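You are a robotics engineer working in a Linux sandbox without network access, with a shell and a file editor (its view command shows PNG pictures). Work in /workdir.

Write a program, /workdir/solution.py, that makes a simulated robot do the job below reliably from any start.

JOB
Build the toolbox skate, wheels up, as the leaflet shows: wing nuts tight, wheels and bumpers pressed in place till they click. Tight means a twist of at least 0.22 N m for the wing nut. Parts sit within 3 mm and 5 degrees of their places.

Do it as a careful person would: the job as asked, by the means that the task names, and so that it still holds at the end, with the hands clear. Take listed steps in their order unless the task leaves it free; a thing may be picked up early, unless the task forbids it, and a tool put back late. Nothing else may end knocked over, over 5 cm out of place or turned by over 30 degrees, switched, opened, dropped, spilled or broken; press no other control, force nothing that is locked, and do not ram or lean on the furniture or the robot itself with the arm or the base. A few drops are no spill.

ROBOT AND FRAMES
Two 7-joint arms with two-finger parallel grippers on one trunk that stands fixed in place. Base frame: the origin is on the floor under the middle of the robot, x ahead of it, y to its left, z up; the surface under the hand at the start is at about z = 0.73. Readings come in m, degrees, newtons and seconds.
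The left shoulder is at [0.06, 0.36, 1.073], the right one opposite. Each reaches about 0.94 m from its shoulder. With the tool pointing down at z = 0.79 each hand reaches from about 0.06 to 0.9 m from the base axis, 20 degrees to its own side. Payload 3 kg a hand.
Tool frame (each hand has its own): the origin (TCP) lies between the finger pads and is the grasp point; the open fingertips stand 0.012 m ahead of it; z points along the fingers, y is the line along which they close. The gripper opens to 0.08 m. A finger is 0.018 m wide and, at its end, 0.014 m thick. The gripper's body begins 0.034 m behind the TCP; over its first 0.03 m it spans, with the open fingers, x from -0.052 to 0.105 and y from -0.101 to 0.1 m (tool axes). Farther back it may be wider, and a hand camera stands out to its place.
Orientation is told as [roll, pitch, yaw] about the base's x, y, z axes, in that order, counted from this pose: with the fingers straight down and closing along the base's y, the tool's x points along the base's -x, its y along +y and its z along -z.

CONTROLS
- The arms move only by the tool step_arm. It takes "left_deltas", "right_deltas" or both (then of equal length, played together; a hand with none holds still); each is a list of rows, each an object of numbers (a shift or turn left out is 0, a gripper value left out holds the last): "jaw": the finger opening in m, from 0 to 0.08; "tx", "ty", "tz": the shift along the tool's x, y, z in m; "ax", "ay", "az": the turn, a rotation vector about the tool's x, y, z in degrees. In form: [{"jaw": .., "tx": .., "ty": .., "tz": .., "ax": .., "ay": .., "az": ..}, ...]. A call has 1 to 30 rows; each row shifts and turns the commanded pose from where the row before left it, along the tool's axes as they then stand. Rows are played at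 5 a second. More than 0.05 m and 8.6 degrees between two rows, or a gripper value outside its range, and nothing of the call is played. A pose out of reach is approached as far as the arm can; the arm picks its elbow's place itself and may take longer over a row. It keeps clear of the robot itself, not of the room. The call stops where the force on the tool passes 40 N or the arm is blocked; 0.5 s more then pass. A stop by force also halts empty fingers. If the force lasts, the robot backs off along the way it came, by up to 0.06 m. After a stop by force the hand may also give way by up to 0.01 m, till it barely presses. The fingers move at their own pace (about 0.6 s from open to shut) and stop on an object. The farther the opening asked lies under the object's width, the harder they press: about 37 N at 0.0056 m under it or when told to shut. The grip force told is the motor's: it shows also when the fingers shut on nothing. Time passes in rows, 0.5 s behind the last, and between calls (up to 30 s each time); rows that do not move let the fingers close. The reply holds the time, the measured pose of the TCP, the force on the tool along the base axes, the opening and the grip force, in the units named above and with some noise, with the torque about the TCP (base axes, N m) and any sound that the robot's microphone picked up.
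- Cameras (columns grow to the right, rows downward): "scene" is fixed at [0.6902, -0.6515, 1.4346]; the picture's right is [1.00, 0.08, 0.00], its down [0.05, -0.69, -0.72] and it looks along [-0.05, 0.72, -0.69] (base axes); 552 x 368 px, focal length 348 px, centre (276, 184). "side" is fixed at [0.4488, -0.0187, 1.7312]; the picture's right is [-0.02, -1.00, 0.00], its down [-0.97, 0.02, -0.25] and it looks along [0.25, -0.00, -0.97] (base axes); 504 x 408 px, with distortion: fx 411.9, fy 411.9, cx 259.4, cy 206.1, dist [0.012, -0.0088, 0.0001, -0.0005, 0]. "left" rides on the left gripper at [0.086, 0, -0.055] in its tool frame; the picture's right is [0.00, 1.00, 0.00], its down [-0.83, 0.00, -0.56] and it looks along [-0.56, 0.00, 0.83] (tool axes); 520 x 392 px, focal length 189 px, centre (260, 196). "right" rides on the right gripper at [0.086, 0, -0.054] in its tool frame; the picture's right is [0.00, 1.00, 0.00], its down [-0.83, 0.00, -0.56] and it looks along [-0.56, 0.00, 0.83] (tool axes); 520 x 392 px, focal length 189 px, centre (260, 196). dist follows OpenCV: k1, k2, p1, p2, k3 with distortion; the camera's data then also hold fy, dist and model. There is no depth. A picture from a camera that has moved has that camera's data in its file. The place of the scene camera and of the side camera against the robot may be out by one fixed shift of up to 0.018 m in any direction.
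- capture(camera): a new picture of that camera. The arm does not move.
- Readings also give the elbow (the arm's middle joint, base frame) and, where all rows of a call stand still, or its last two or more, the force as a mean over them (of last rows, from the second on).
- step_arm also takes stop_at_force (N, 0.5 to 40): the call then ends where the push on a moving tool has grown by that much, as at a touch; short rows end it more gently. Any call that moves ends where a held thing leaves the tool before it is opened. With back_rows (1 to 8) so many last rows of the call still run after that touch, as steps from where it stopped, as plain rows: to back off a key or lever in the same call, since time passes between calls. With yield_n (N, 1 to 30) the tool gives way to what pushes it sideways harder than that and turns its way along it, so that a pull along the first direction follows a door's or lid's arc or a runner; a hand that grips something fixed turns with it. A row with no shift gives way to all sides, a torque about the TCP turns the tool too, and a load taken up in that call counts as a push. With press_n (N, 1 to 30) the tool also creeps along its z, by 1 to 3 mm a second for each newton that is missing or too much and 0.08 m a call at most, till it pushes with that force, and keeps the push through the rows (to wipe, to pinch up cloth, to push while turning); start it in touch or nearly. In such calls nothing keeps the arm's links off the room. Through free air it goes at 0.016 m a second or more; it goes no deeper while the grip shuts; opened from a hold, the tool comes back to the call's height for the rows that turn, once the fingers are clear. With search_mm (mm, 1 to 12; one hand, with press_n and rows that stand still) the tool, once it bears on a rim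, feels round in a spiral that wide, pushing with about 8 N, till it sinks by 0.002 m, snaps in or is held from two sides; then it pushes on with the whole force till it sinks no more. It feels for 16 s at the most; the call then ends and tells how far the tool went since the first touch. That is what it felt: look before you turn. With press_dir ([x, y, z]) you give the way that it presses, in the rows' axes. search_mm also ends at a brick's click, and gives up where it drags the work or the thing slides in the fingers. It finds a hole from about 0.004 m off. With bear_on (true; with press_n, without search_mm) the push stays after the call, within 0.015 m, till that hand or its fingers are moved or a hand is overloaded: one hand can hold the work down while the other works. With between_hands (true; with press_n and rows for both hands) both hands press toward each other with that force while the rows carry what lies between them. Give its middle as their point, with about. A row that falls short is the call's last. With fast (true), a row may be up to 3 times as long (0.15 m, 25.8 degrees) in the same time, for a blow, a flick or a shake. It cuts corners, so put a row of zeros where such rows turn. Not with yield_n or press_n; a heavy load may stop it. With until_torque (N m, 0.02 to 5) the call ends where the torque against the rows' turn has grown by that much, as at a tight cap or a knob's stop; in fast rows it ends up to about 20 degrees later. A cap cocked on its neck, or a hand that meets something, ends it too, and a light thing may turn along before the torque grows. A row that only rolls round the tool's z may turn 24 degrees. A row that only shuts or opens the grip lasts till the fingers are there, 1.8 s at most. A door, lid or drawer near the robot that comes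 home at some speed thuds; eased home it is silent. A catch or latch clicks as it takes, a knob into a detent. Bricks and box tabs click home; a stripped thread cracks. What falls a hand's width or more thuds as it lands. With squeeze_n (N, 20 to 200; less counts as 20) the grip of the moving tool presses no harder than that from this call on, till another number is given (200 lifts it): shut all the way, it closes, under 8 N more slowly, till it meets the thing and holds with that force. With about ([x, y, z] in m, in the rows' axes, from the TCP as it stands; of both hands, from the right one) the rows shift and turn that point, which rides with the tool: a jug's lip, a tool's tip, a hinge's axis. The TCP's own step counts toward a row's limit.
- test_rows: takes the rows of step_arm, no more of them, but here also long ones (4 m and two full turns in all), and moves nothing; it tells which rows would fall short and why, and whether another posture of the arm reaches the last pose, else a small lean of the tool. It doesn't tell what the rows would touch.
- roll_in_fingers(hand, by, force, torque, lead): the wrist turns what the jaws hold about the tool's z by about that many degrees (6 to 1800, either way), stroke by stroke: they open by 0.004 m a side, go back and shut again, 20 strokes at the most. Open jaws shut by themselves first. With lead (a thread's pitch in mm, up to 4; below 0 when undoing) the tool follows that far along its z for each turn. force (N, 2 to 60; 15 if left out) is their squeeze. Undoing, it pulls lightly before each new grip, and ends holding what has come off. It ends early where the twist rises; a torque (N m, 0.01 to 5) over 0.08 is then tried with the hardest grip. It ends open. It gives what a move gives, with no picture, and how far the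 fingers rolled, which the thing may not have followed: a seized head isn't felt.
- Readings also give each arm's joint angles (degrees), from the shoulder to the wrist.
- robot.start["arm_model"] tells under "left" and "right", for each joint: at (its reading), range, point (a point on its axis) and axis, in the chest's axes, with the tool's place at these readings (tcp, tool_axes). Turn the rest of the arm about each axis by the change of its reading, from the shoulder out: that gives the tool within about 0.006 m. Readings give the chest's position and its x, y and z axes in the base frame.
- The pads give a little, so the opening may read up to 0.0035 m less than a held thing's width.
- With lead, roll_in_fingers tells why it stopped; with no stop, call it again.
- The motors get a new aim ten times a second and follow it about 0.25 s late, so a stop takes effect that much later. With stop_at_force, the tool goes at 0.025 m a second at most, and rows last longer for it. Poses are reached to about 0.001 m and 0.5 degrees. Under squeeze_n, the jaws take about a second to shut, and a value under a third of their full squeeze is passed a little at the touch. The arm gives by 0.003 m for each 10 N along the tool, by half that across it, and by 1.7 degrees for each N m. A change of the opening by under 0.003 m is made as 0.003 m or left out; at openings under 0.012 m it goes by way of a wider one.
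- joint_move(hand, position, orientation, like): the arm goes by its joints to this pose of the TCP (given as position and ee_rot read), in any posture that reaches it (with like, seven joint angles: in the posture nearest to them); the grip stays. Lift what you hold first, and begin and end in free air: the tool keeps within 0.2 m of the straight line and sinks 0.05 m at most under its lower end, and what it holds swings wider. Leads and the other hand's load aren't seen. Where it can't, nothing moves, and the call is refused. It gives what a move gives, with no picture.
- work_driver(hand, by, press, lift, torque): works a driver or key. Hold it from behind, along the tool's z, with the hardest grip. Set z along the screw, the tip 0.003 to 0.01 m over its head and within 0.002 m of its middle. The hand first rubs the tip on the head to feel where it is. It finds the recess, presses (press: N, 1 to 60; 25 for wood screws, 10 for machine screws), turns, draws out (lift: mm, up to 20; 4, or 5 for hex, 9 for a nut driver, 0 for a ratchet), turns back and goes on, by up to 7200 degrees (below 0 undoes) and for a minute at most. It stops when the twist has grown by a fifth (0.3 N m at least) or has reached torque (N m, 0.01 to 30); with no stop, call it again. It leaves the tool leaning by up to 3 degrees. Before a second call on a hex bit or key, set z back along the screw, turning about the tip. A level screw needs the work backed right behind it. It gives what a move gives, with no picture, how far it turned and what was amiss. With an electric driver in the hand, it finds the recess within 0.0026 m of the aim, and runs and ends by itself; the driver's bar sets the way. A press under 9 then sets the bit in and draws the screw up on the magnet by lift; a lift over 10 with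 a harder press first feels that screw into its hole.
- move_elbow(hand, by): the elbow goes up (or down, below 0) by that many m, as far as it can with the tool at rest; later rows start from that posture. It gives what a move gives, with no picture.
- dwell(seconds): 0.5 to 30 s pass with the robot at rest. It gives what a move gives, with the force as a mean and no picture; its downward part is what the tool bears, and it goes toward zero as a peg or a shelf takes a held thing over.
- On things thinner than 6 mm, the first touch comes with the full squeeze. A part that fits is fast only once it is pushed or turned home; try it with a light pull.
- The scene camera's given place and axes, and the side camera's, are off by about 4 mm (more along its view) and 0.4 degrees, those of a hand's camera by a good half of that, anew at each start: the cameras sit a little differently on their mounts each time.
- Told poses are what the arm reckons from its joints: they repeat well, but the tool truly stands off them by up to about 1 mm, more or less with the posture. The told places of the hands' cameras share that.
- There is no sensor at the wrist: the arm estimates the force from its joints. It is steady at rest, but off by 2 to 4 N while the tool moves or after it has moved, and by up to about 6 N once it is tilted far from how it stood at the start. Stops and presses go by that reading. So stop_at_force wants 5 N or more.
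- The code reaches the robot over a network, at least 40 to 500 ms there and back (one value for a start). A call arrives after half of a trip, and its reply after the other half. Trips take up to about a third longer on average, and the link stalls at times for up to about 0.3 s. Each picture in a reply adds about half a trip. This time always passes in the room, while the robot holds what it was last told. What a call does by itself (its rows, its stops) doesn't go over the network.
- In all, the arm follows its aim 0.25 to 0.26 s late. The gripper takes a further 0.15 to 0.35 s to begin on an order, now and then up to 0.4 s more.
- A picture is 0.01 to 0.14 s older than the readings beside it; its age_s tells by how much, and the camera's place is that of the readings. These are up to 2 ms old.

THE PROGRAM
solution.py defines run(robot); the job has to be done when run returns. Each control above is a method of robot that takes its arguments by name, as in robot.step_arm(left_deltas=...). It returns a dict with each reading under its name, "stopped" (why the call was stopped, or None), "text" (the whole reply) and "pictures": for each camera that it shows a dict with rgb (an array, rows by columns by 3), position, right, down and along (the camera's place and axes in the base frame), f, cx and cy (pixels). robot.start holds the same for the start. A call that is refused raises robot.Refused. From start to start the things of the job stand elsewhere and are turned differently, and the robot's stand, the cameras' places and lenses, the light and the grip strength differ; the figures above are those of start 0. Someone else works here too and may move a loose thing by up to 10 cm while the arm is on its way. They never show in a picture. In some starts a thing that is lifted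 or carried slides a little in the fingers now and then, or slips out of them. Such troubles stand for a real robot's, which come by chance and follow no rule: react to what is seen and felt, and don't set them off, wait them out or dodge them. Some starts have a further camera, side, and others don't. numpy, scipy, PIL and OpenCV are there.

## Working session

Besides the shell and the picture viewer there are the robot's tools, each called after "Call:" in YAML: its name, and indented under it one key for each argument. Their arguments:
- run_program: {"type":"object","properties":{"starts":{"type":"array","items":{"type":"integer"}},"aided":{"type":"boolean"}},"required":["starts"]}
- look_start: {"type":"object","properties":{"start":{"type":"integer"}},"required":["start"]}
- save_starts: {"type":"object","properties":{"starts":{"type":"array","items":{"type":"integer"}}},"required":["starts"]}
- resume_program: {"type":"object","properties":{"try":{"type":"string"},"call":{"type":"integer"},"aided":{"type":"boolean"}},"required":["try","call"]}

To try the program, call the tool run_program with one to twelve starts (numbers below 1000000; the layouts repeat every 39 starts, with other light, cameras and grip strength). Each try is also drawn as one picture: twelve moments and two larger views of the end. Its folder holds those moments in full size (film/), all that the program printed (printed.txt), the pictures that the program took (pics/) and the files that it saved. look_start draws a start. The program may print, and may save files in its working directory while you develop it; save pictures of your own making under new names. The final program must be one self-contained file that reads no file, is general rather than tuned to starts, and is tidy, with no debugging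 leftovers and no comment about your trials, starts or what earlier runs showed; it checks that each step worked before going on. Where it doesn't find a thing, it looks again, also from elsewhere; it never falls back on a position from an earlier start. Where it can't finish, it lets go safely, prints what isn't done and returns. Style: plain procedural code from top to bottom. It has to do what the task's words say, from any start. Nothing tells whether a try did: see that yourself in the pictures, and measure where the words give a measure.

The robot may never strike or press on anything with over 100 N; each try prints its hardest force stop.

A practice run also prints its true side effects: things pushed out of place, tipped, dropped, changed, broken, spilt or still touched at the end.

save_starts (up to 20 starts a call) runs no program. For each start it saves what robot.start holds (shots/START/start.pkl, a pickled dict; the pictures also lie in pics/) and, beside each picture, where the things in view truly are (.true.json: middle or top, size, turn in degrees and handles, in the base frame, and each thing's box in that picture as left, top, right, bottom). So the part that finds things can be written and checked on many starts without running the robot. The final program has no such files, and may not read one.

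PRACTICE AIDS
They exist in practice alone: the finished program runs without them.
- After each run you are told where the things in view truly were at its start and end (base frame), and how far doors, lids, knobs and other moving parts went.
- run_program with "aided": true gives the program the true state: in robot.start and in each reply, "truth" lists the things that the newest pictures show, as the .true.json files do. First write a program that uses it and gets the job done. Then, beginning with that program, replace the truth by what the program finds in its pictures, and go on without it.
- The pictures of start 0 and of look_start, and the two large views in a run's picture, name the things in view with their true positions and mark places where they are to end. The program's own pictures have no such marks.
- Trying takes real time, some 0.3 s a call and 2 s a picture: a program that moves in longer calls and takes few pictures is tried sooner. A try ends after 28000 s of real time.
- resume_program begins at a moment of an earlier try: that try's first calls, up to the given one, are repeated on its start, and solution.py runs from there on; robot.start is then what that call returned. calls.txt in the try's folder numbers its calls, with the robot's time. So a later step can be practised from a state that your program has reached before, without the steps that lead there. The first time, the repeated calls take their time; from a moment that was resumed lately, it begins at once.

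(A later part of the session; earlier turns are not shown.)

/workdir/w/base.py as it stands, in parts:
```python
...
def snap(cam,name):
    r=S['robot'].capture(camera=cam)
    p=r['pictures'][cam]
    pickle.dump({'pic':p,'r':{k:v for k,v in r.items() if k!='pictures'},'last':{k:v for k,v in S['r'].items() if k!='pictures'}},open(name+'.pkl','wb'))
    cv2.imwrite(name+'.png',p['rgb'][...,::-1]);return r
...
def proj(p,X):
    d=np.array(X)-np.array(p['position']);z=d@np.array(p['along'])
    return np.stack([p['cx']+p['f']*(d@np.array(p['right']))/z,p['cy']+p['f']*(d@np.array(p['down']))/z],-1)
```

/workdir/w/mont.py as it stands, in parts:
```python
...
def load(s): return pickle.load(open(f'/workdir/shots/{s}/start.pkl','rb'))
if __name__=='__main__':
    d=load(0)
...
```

View /workdir/w/m.png

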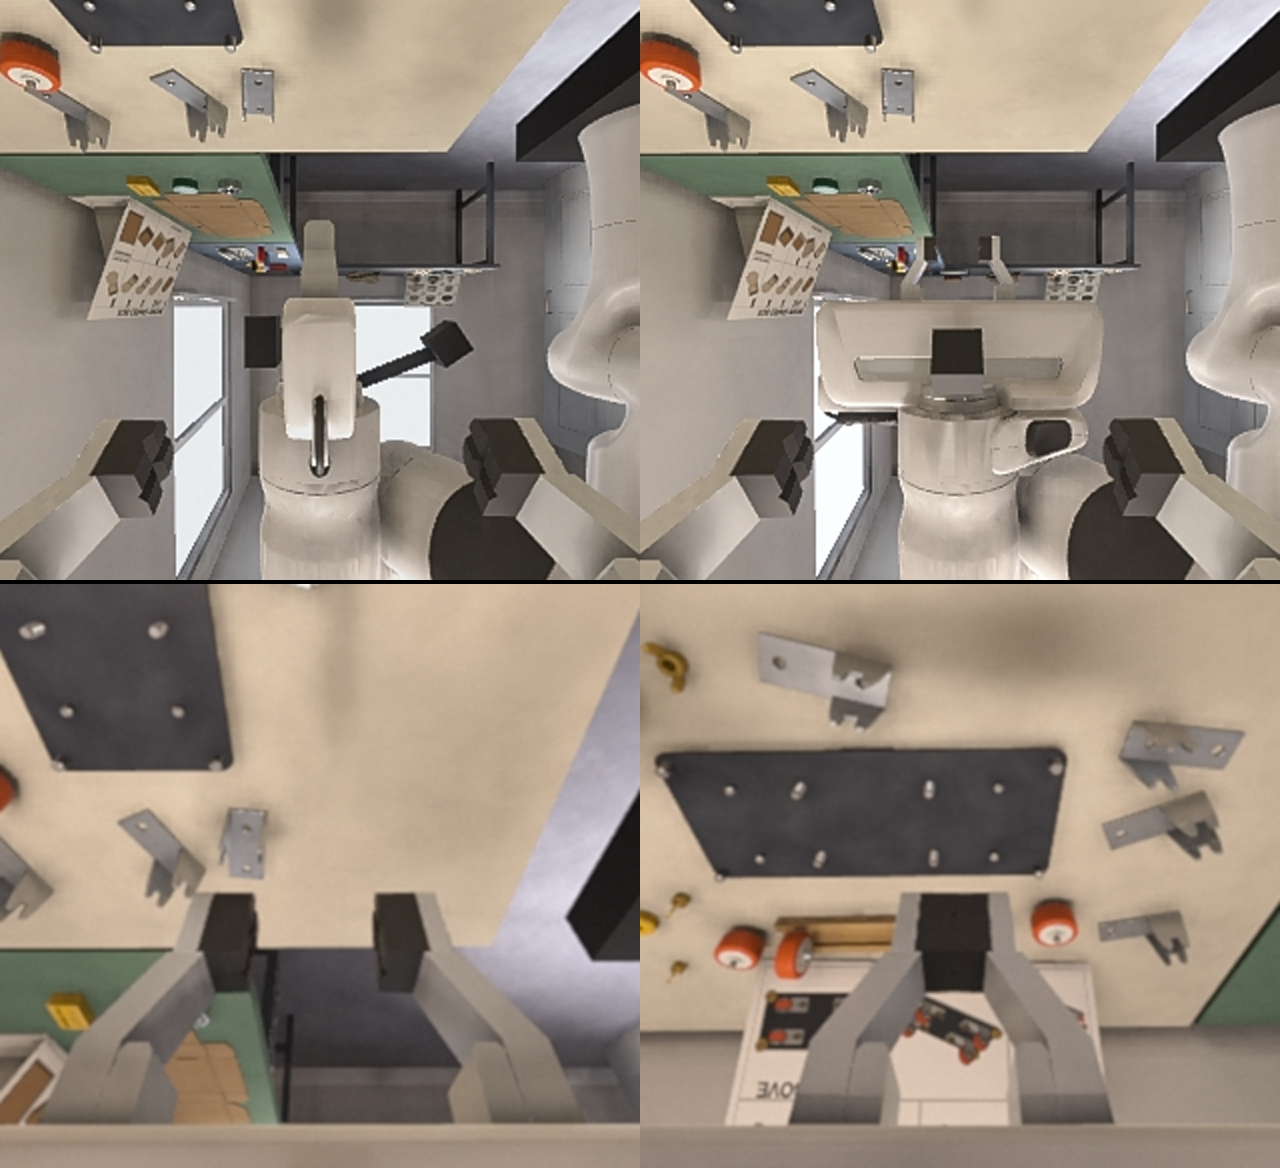

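View /workdir/w/m2.png

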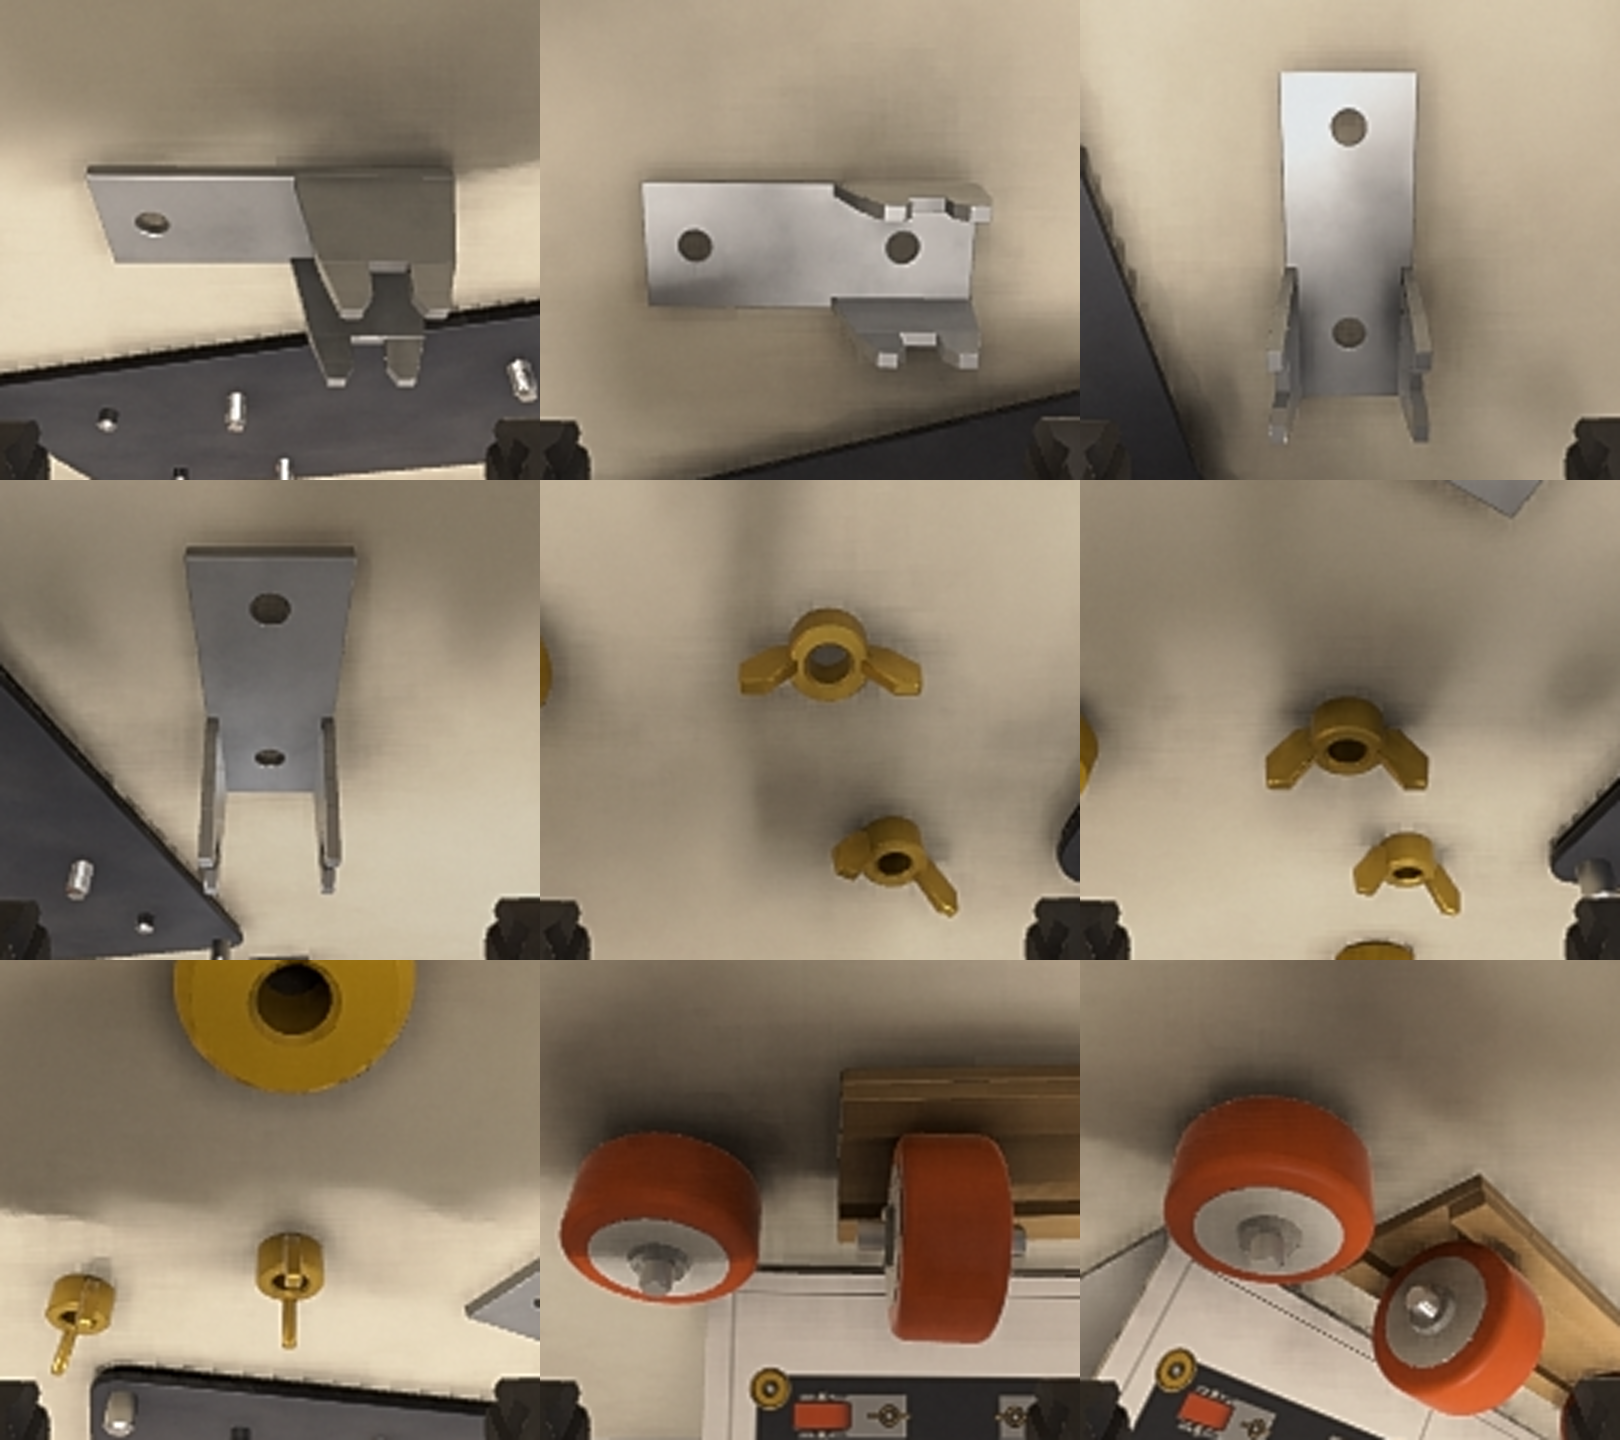

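```bash
cd /workdir/w; cat > bird.py <<'E'
from base import *
def bird(p,x0,x1,y0,y1,res,z=0.73):
    xs=np.arange(x1,x0,-res);ys=np.arange(y1,y0,-res)
    X=np.stack([*np.meshgrid(xs,ys,indexing='ij'),np.full((len(xs),len(ys)),z)],-1)
    uv=proj(p,X).astype(np.float32)
    return cv2.remap(p['rgb'],uv[...,0],uv[...,1],cv2.INTER_LINEAR)
if __name__=='__main__':
    ims=[]
    for s in [1,5,7,15,16,17,19,21,23,28,32,36]:
        d=pickle.load(open(f'../shots/{s}/start.pkl','rb'))['pictures']
        im=bird(d['side'],0.2,1.15,-0.75,0.75,0.003).copy()
        for y in (0.36,-0.36):
            for r in (0.80,):
                cv2.circle(im,(int((0.75-y)/.003),int((1.15-.06)/.003)),int(r/.003),(0,255,0),1)
        cv2.putText(im,str(s),(5,20),0,.7,(255,0,0),2);ims.append(im)
    cv2.imwrite('m.png',np.vstack([np.hstack(ims[i*3:i*3+3]) for i in range(4)])[...,::-1])
E
python3 bird.py; python3 - <<'E'
import json,glob,numpy as np
L=[]
for s in range(39):
    T={}
    for f in glob.glob(f'/workdir/shots/{s}/pics/*.true.json'):
        for t in json.load(open(f))['things']: T[(t['name'],tuple(t['centre']))]=t
    assert len(T)==16
    for t in T.values():
        x,y,z=t['centre'];L.append((round(np.hypot(x-.06,abs(y)-.36),3),s,t['name'],x,y,z,t['yaw'],t['tilt']))
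L.sort(reverse=True)
for l in L[:32]:print(l)
print([sum(l[0]>r for l in L) for r in (.78,.8,.82,.84,.86)])
A=np.array([l[3:5] for l in L]);print(A.min(0),A.max(0))
from collections import Counter
print(Counter((l[5],l[7]) for l in L if 'skate' in l[2]))
E
```

```text
(np.float64(0.889), 3, 'wheel fork', 0.947, 0.308, 0.751, 167.0, 0)
(np.float64(0.87), 3, 'skate wheel', 0.855, -0.007, 0.756, -1.0, 90)
(np.float64(0.867), 27, 'corner bumper', 0.927, -0.357, 0.737, 20.0, 0)
(np.float64(0.867), 14, 'skate wheel', 0.924, -0.285, 0.75, -81.0, 90)
(np.float64(0.866), 30, 'corner bumper', 0.913, -0.213, 0.737, 150.0, 0)
(np.float64(0.865), 35, 'wing nut', 0.911, -0.207, 0.739, -52.0, 0)
(np.float64(0.862), 38, 'wheel fork', 0.921, 0.316, 0.751, 32.0, 0)
(np.float64(0.862), 24, 'wing nut', 0.919, -0.29, 0.739, -123.0, 0)
(np.float64(0.862), 2, 'wheel fork', 0.92, 0.296, 0.751, 143.0, 0)
(np.float64(0.861), 23, 'wheel fork', 0.917, 0.439, 0.751, -129.0, 0)
(np.float64(0.856), 23, 'corner bumper', 0.9, -0.197, 0.737, -78.0, 0)
(np.float64(0.854), 34, 'wing nut', 0.914, -0.337, 0.739, -45.0, 0)
(np.float64(0.853), 4, 'skate wheel', 0.841, -0.016, 0.76, -91.0, 4)
(np.float64(0.85), 29, 'corner bumper', 0.903, -0.255, 0.737, -172.0, 0)
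(np.float64(0.845), 10, 'wing nut', 0.905, -0.37, 0.739, -80.0, 0)
(np.float64(0.842), 21, 'wheel fork', 0.89, 0.217, 0.751, 89.0, 0)
(np.float64(0.84), 36, 'wheel fork', 0.898, 0.303, 0.751, 82.0, 0)
(np.float64(0.84), 23, 'skate wheel', 0.84, -0.048, 0.75, 92.0, 90)
(np.float64(0.84), 4, 'skate wheel', 0.842, 0.054, 0.76, -91.0, 4)
(np.float64(0.839), 25, 'skate wheel', 0.892, 0.253, 0.75, -142.0, 90)
(np.float64(0.839), 0, 'wing nut', 0.891, -0.244, 0.739, 138.0, 0)
(np.float64(0.838), 31, 'skate wheel', 0.835, -0.04, 0.75, -113.0, 90)
(np.float64(0.838), 18, 'wing nut', 0.868, -0.139, 0.739, 70.0, 0)
(np.float64(0.835), 2, 'corner bumper', 0.887, -0.245, 0.737, 99.0, 0)
(np.float64(0.829), 20, 'skate wheel', 0.81, 0.006, 0.749, -8.0, 64)
(np.float64(0.828), 20, 'corner bumper', 0.88, -0.248, 0.737, -91.0, 0)
(np.float64(0.827), 34, 'wheel fork', 0.883, 0.275, 0.751, 175.0, 0)
(np.float64(0.827), 7, 'wing nut', 0.876, -0.227, 0.739, -40.0, 0)
(np.float64(0.825), 27, 'corner bumper', 0.882, -0.433, 0.737, -145.0, 0)
(np.float64(0.823), 3, 'skate wheel', 0.857, 0.155, 0.749, 79.0, 113)
(np.float64(0.822), 6, 'wing nut', 0.87, -0.223, 0.739, 91.0, 0)
(np.float64(0.818), 19, 'corner bumper', 0.877, -0.329, 0.737, 3.0, 0)
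[np.int64(78), np.int64(49), np.int64(31), np.int64(16), np.int64(10)]
[ 0.324 -0.559] [0.947 0.53 ]
Counter({(0.75, 90): 105, (0.76, 4): 27, (0.756, 90): 7, (0.749, 64): 7, (0.749, 116): 3, (0.749, 67): 2, (0.749, 72): 2, (0.749, 94): 2, (0.749, 113): 1})
```

View /workdir/w/m.png

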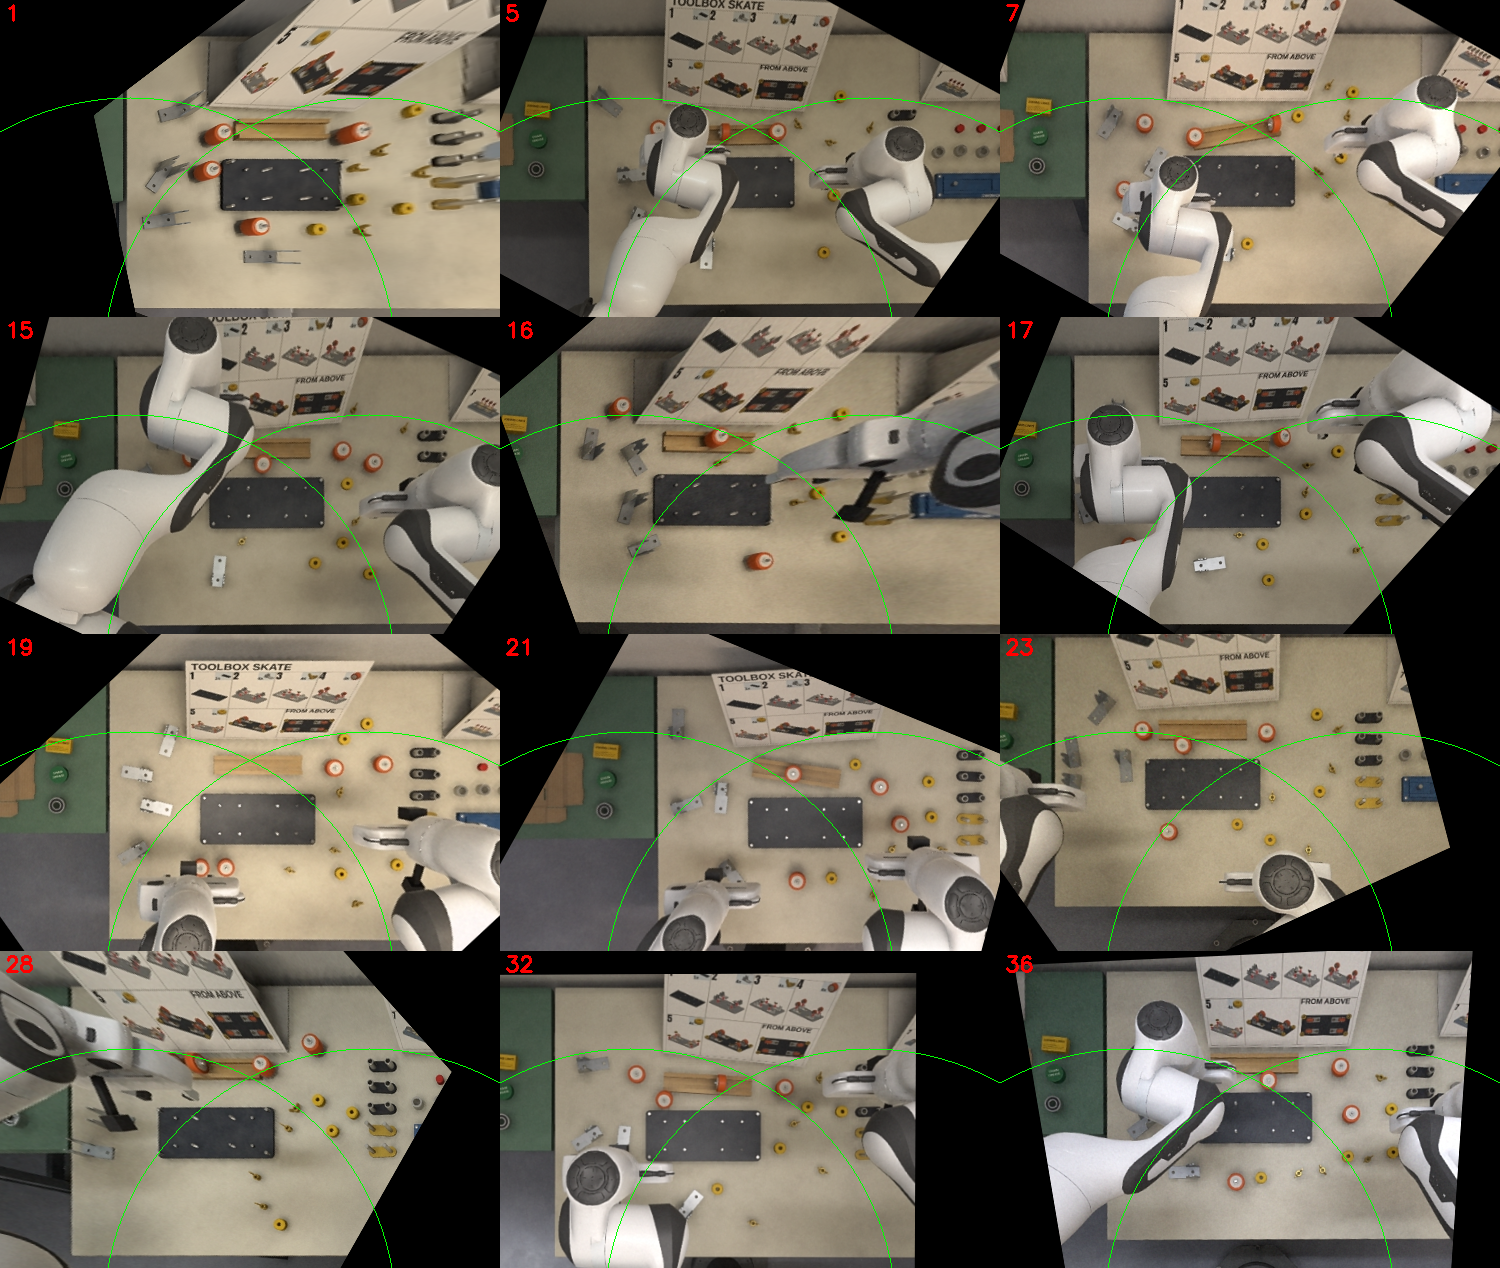

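```bash
cd /workdir/w; cat > meas.py <<'E'
from base import *
from scipy.spatial import ConvexHull
from scipy.ndimage import map_coordinates
def T(R=np.eye(3),p=(0,0,0)):
    M=np.eye(4);M[:3,:3]=R;M[:3,3]=p;return M
def tw(x): return T(Rot.from_rotvec(x[3:6]).as_matrix(),x[:3])
def ap(M,X): return X@M[:3,:3].T+M[:3,3]
def loadv(f):
    d=pickle.load(open(f,'rb'));p=d['pic']
    U,_,Vt=np.linalg.svd(np.array([p['right'],p['down'],p['along']]).T)
    lab=cv2.cvtColor(p['rgb'].astype(np.float32)/255,cv2.COLOR_RGB2Lab)
    return dict(C=T(U@Vt,p['position']),f=p['f'],c=np.array([p['cx'],p['cy']]),rgb=p['rgb'],lab=cv2.GaussianBlur(lab,(0,0),.6),last=d['last'],name=f)
class M:
    def __init__(s): s.V=[];s.n=0;s.sol=[];s.lines=[];s.tag=[]
    def add(s,V,tag):
        V=np.array(V,float);i=np.arange(s.n,s.n+len(V));s.V.append(V);s.n+=len(V);return i
    def solid(s,V,tag=''): s.sol.append(s.add(V,tag))
    def line(s,V,closed=True,tag=''):
        i=s.add(V,tag);s.lines.append(np.append(i,i[0]) if closed else i)
    def done(s): s.V=np.vstack(s.V);return s
def ring(r,z,c=(0,0),n=32):
    a=np.arange(n)*2*np.pi/n;return np.c_[c[0]+r*np.cos(a),c[1]+r*np.sin(a),np.full(n,z)]
def lathe(prof,c=(0,0),n=32): return np.vstack([ring(r,z,c,n) for r,z in prof])
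def samp(V,idx,step):
    L=np.r_[0,np.cumsum(np.linalg.norm(np.diff(V[idx],axis=0),axis=1))];n=max(2,int(L[-1]/step))
    s=(np.arange(n)+.5)*L[-1]/n;k=np.searchsorted(L,s)-1
    return np.c_[idx[k],idx[k+1],(s-L[k])/(L[k+1]-L[k])]
def pts(V,s): return V[s[:,0].astype(int)]*(1-s[:,2:])+V[s[:,1].astype(int)]*s[:,2:]
def visible(m,Vc,step):
    pl=[ConvexHull(Vc[i]).equations for i in m.sol];out=[]
    for k,i in enumerate(m.sol):
        h=cv2.convexHull((Vc[i,:2]/np.maximum(Vc[i,2:],.005)).astype(np.float32)*1000,returnPoints=False)[:,0]
        s=samp(Vc,i[np.append(h,h[0])],step);P=pts(Vc,s);ok=np.ones(len(s),bool)
        for j,e in enumerate(pl):
            if j!=k: ok&=(P@e[:,:3].T+e[:,3]).max(1)>1e-4
        out.append(s[ok])
    out+=[samp(Vc,i,step) for i in m.lines]
    s=np.vstack(out);P=pts(Vc,s);ok=P[:,2]>.02
    for e in pl:
        a=P@e[:,:3].T+e[:,3]+1.5e-4;b=-P@e[:,:3].T
        t=-a/np.where(abs(b)<1e-12,1e-12,b)
        ok&=np.where(b<0,t,0).max(1).clip(0)>=np.where(b>=0,t,1).min(1)
    return s[ok]
def pix(v,P,fs=1): return v['c']-OFF+v['f']*fs*P[:,:2]/P[:,2:]
OFF=0.5
def search(v,uv,n,rng):
    d=np.arange(-rng-1,rng+1.01,.5);t=np.c_[-n[:,1],n[:,0]];prof=0
    for k in(-.8,0,.8):
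        q=(uv[:,None]+d[None,:,None]*n[:,None]+k*t[:,None]).astype(np.float32)
        prof=prof+cv2.remap(v['lab'],q[...,0],q[...,1],cv2.INTER_CUBIC)/3
    g=np.linalg.norm(prof[:,2:]-prof[:,:-2],axis=2);d=d[1:-1]
    pk=(g[:,1:-1]>=g[:,:-2])&(g[:,1:-1]>g[:,2:])
    sc=pk*np.sqrt(g[:,1:-1])*np.exp(-.5*(d[1:-1]/(rng*.6))**2);k=sc.argmax(1)+1;r=np.arange(len(k))
    a,b,c=g[r,k-1],g[r,k],g[r,k+1]
    return d[k]+.25*(a-c)/np.minimum(a-2*b+c,-1e-6),(sc.max(1)>0)*b*b/(b*b+16)
def free(v,uv,fing=True):
    ok=(uv[:,0]>6)&(uv[:,0]<513)&(uv[:,1]>6)&(uv[:,1]<350)
    if fing: ok&=~((uv[:,1]>244)&(abs(uv[:,0]-260)>68)&(abs(uv[:,0]-260)<135+(uv[:,1]-244)*.9))
    return ok
def fit(items,x0,prior,rngs=(8,6,4,3,2,2,1.5,1.5),verbose=True):
    # items: (view, f(x)->(model, camera-frame vertices, focal scale), step, mask fingers)
    x=np.array(x0,float);prior=np.array(prior,float)
    for rng in rngs:
        J=[];E=[];W=[]
        for v,fn,step,fing in items:
            m,Vc,fs=fn(x);s=visible(m,Vc,step);uv=pix(v,pts(Vc,s),fs);k=free(v,uv,fing);s,uv=s[k],uv[k]
            if not len(s):continue
            s2=s+[0,0,1e-3];t=pix(v,pts(Vc,s2),fs)-uv;t/=np.linalg.norm(t,axis=1)[:,None];n=np.c_[-t[:,1],t[:,0]]
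            e,w=search(v,uv,n,rng)
            j=[]
            for i in range(len(x)):
                _,V2,f2=fn(x+np.eye(len(x))[i]*1e-5);j.append(((pix(v,pts(V2,s),f2)-uv)*n).sum(1)/1e-5)
            J.append(np.array(j).T);E.append(e);W.append(w)
        J,E,W=np.vstack(J),np.concatenate(E),np.concatenate(W);dx=np.zeros(len(x))
        for it in range(6):
            w=W/(1+((E-J@dx)/(rng/3))**2)**2
            H=J.T@(J*w[:,None])+np.diag(1/prior**2);dx=np.linalg.solve(H,J.T@(w*E)-(x-x0)/prior**2)
        x=x+dx
    if verbose: print('n',len(E),'med',np.median(abs(E-J@dx)[W>.5]).round(3))
    return x,np.sqrt(np.diag(np.linalg.inv(H)))
def overlay(items,x,sc=3,crop=None):
    out=[]
    for v,fn,step,fing in items:
        m,Vc,fs=fn(x);uv=pix(v,pts(Vc,visible(m,Vc,step)),fs)
        im=cv2.resize(v['rgb'],None,fx=sc,fy=sc,interpolation=cv2.INTER_CUBIC)
        for a in (uv+.5)*sc-.5:
            if abs(a).max()<1e4: cv2.circle(im,(int(round(a[0])),int(round(a[1]))),1,(0,255,0),-1)
        if crop:
            c=np.median(uv,0)*sc;im=cv2.getRectSubPix(im,(crop[0]*sc,crop[1]*sc),(float(int(c[0]))+.5,float(int(c[1]))+.5))
        out.append(im)
    return out
def sheet(ims,cols,f='m.png'):
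    ims=list(ims)
    while len(ims)%cols: ims.append(ims[0]*0)
    cv2.imwrite('/workdir/w/'+f,np.vstack([np.hstack(ims[i:i+cols]) for i in range(0,len(ims),cols)])[...,::-1])
def deck(g):
    L,W,r,th,sx,sy,sh,sr,px,ph,pr,cx,cy,ch,cr=g;m=M()
    a=np.linspace(0,np.pi/2,7)
    o=np.vstack([np.c_[i*(L-r)+r*np.cos(a+k*np.pi/2),j*(W-r)+r*np.sin(a+k*np.pi/2)] for k,(i,j) in enumerate([(1,1),(-1,1),(-1,-1),(1,-1)])])
    m.solid(np.vstack([np.c_[o,np.zeros(len(o))],np.c_[o,np.full(len(o),-th)]]))
    for i in(1,-1):
        for j in(1,-1):
            for (x,y,h,r) in [(sx,sy,sh,sr),(px,sy,ph,pr),(cx,cy,ch,cr)]:
                m.solid(lathe([(r,0),(r,h-.001),(r-.001,h)],(j*y,i*x),16)[:,[1,0,2]])
    return m.done()
if __name__=='__main__':
    vs=[loadv(f'../runs/004_start0/deck{i}.pkl') for i in range(8)]+[loadv(f'../runs/003_start0/obj{i}.pkl') for i in range(3)]
    g0=[.17,.075,.01,.006,.059,.04,.018,.004,.117,.006,.004,.16,.065,.012,.005]
    def mk(v):
        def fn(x):
            m=deck(x[11:]);P=T(Rot.from_euler('z',np.pi/2+x[9]).as_matrix(),x[6:9])
            return m,ap(np.linalg.inv(v['C']@tw(x[:6]))@P,m.V),1+x[10]
        return fn
    items=[(v,mk(v),.003,True) for v in vs]
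    x0=np.r_[np.zeros(6),.651,.04,.738,0,0,g0]
    x,s=fit(items,x0,np.r_[[.003]*3,[.005]*3,.02,.02,.01,.05,.003,[1e-5]*15],(12,10,8,6))
    x,s=fit(items,x,np.r_[[.003]*3,[.005]*3,.02,.02,.01,.05,.003,[.003]*15],(6,5,4,3,2,2,1.5))
    np.set_printoptions(suppress=True,linewidth=150);print((x*1000).round(2));print((s*1000).round(2));np.save('xdeck.npy',x)
    sheet(overlay([items[i] for i in (0,6)],x,3),1)
E
time python3 meas.py
```

```text
n 3896 med 0.286
n 3811 med 0.14
[  0.79   1.18   1.49   0.72   0.43   1.01 645.6   39.62 739.61   0.59  -2.01 169.74  74.78  11.87   3.58  54.95  41.    13.34   3.99 112.97   7.97
   3.56 158.06  63.06  11.9    4.99]
[0.09 0.19 0.23 0.55 0.39 0.33 0.04 0.05 0.21 0.37 1.11 0.11 0.06 0.31 0.26 0.09 0.07 0.2  0.06 0.15 0.24 0.11 0.16 0.1  0.22 0.09]
real	0m3.815s
user	0m5.065s
sys	0m0.060s
```

View /workdir/w/m.png

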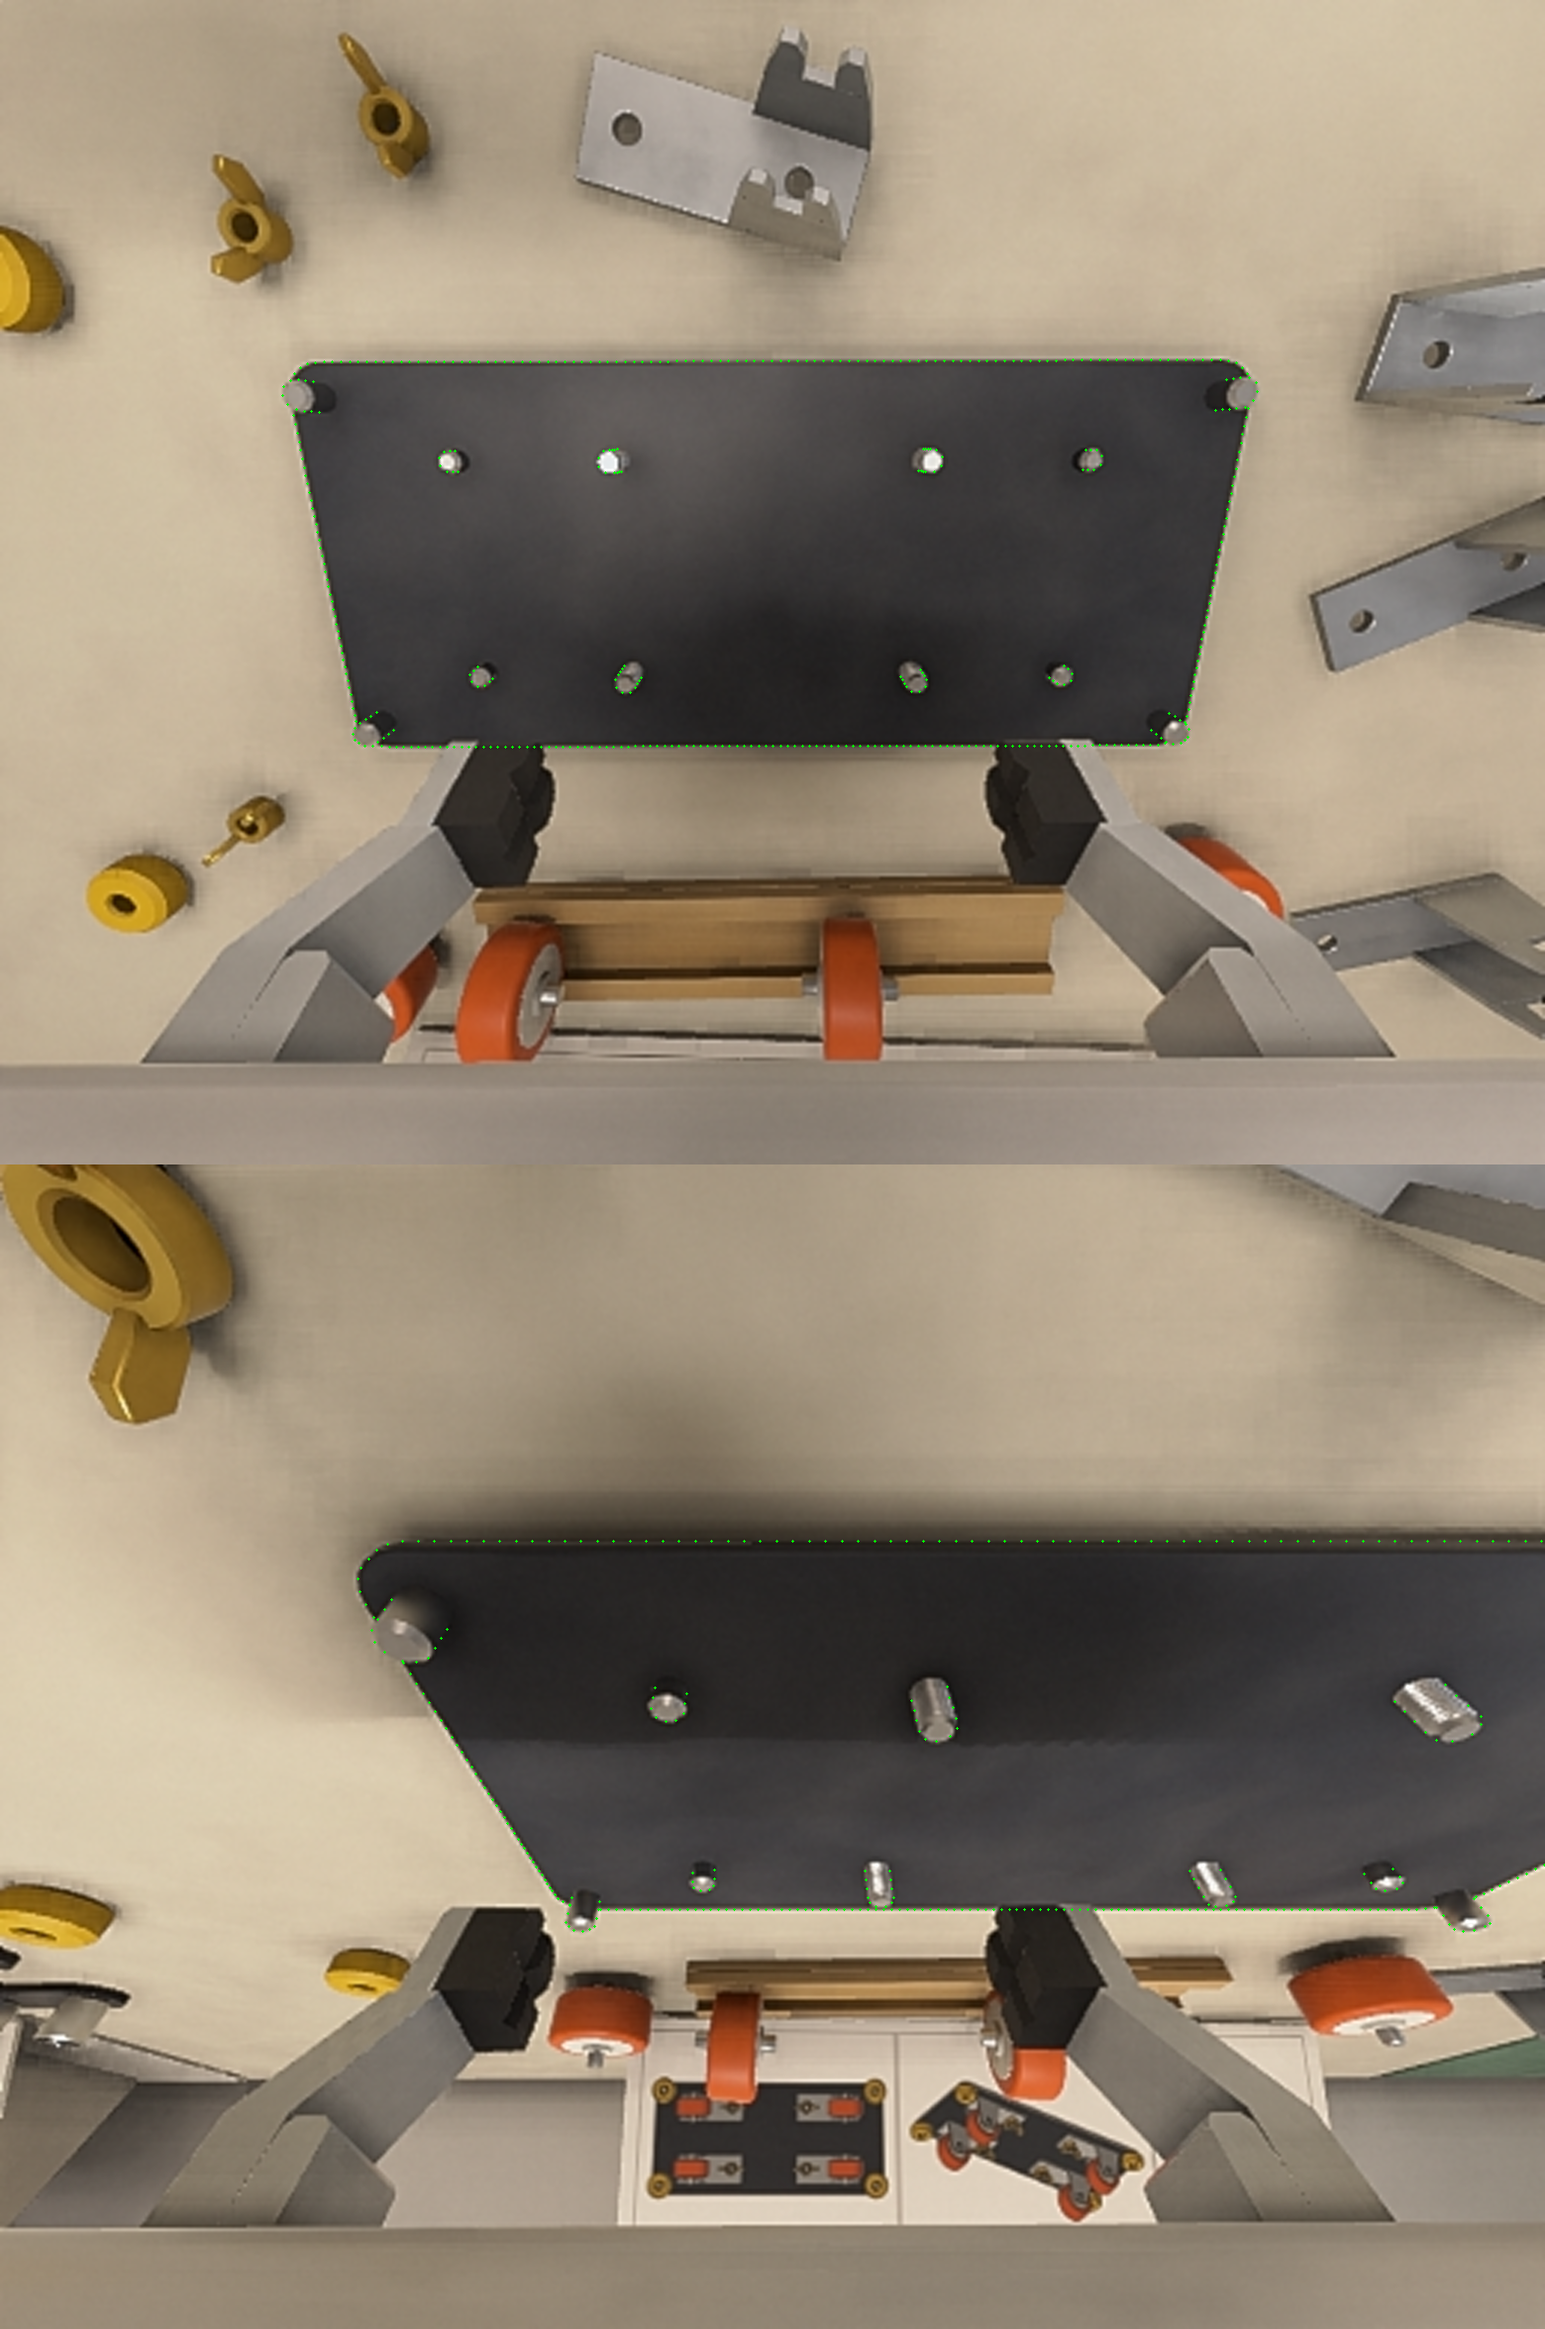

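```bash
cd /workdir/w; cat > meas2.py <<'E'
from meas import *
np.set_printoptions(suppress=True,linewidth=150)
xd=np.load('xdeck.npy')
def prism(xz,y0,y1): return np.array([[x,y,z] for x,z in xz for y in (y0,y1)])
def fork(g):
    a,b,w,th,ct,cb,zs,ws,H,to,ti,sl,zv,r1,r2,hs=g;m=M()
    m.solid(prism([(-a,0),(b,0),(b,th),(-a,th)],-w,w))
    m.line([(-cb,w,th),(-a,w,th),(-a,-w,th),(-cb,-w,th)],False);m.line([(b,w-ct,th),(b,ct-w,th)],False)
    m.line(ring(r1,th));m.line(ring(r2,th,(-hs,0)))
    for s in(1,-1):
        m.solid(prism([(-cb,th),(cb,th),(ws,zs),(-ws,zs)],s*w,s*(w-ct)))
        m.line([(-cb,s*(w-ct),th),(cb,s*(w-ct),th)],False)
        for k in(1,-1): m.solid(prism([(k*ws,zs),(k*to,H),(k*ti,H),(k*sl,zv),(k*sl,zs)],s*w,s*(w-ct)))
        for y in(s*w,s*(w-ct)):
            m.line([(-sl,y,zs),(sl,y,zs)],False)
            for k in(1,-1): m.line([(k*to,y,H),(k*ti,y,H)],False)
    return m.done()
def nut(g):
    R,h,r,t,x0,z0,x1,z1,x2,z2,x3,z3,x4,z4,R2=g;m=M()
    m.solid(lathe([(R,0),(R2,h)]));m.line(ring(r,h))
    for k in(1,-1): m.solid(prism([(k*x0,z0),(k*x1,z1),(k*x2,z2),(k*x3,z3),(k*x4,z4)],-t,t))
    return m.done()
def bumper(g):
    R,H,c,cz,r=g;m=M();m.solid(lathe([(R,0),(R,H-cz),(R-c,H)],n=48));m.line(ring(r,H));return m.done()
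def wheel(g):
    R,w,c,hub,hz,sr,sl,cr,cz=g;m=M();a=np.linspace(0,np.pi/2,4)
    m.solid(lathe([(R-c+c*np.cos(t),s*(w-c+c*np.sin(t))) for t in a for s in(1,-1)],n=48))
    m.solid(lathe([(sr,-sl),(sr,sl)],n=16));m.line(ring(hub,hz));m.line(ring(hub,-hz));return m.done()
def run(files,build,g0,p0,step,gp=.002,tilt=False,crop=(150,120),rngs=(6,5,4,3,2,2,1.5,1.5)):
    vs=[loadv('../runs/'+f+'.pkl') for f in files]
    def mk(v):
        def fn(x):
            m=build(x[6:]);P=T(Rot.from_euler('xyz',x[3:6]).as_matrix(),x[:3])
            return m,ap(np.linalg.inv(v['C']@tw(xd[:6]))@P,m.V),1+xd[10]
        return fn
    items=[(v,mk(v),step,True) for v in vs]
    x0=np.r_[p0,np.array(g0)/1000];t=.1 if tilt else 1e-5
    x,s=fit(items,x0,np.r_[.01,.01,.01 if tilt else 1e-5,t,t,.1,[1e-5]*len(g0)],(6,5,4))
    x,s=fit(items,x,np.r_[.01,.01,.01,t,t,.1,[gp]*len(g0)],rngs)
    print(build.__name__,x[:3].round(4),np.degrees(x[3:6]).round(1),(x[6:]*1000).round(2));return overlay(items,x,3,crop)
r=np.radians
ims=run([f'004_start0/fork{i}' for i in range(6)]+['003_start0/obj3','003_start0/obj4','004_start0/deck0'],fork,[73,19,18,3,3.5,19,28,16,43,11,7,4.3,39,4.5,4.5,58],[.508+.027*np.cos(r(75)),.025+.027*np.sin(r(75)),.73,0,0,r(75)],.0015)[:3]
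ims+=run([f'004_start0/nut{i}' for i in range(5)]+['003_start0/obj4','003_start0/obj5','004_start0/deck6'],nut,[8.5,9,4.2,1.7,6,3,18,13,18,18,12,19,6,9,8],[.499,-.08,.73,0,0,r(13)],.001)[:3]
ims+=run(['003_start0/obj6','003_start0/obj3','003_start0/obj5','004_start0/nut4','004_start0/nut2'],bumper,[17,14,2.5,2,5.2],[.425,-.099,.73,0,0,0],.001)[:1]
ims+=run([f'004_start0/wheel{i}' for i in range(3)]+['003_start0/obj7'],wheel,[25,11,3,17,11,4,20,7,13],[.829,-.137,.75,0,0,0],.001,tilt=True)[:1]
ims+=run([f'004_start0/wheel{i}' for i in range(3)]+['003_start0/obj7'],wheel,[25,11,3,17,11,4,20,7,13],[.821,-.068,.76,r(90),0,0],.001,tilt=True)[:1]
sheet(ims,3)
E
python3 meas2.py
```

```text
n 4547 med 0.856
n 4450 med 0.244
fork [0.5152 0.0495 0.7354] [-0.   0.  74.8] [71.67 19.36 17.87  0.46  3.26 19.91 27.34 15.02 39.78 11.05  6.94  4.51 36.57  4.55  4.6  58.  ]
n 1112 med 0.91
n 1087 med 0.234
nut [ 0.4993 -0.0807  0.7322] [ 0.  -0.  12.6] [ 8.17  9.47  4.42  1.56  8.42  0.61 17.37 11.37 16.89 18.44 12.25 18.58  6.08  8.95  8.09]
n 774 med 0.826
n 738 med 0.187
bumper [ 0.426  -0.0993  0.7348] [ 0.  -0.   1.4] [16.99 10.26  1.3   1.49  5.25]
n 1305 med 0.378
n 1324 med 0.144
wheel [ 0.8294 -0.138   0.7522] [ 0.1 -0.1 -1.6] [24.67 11.02  2.74 17.63 11.55  3.75 21.47  7.   13.  ]
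n 1236 med 0.315
n 1286 med 0.171
wheel [ 0.8213 -0.0684  0.7625] [93.8 -4.1  0.5] [24.93 11.02  3.3  17.72 11.38  3.64 19.77  7.   13.  ]
```

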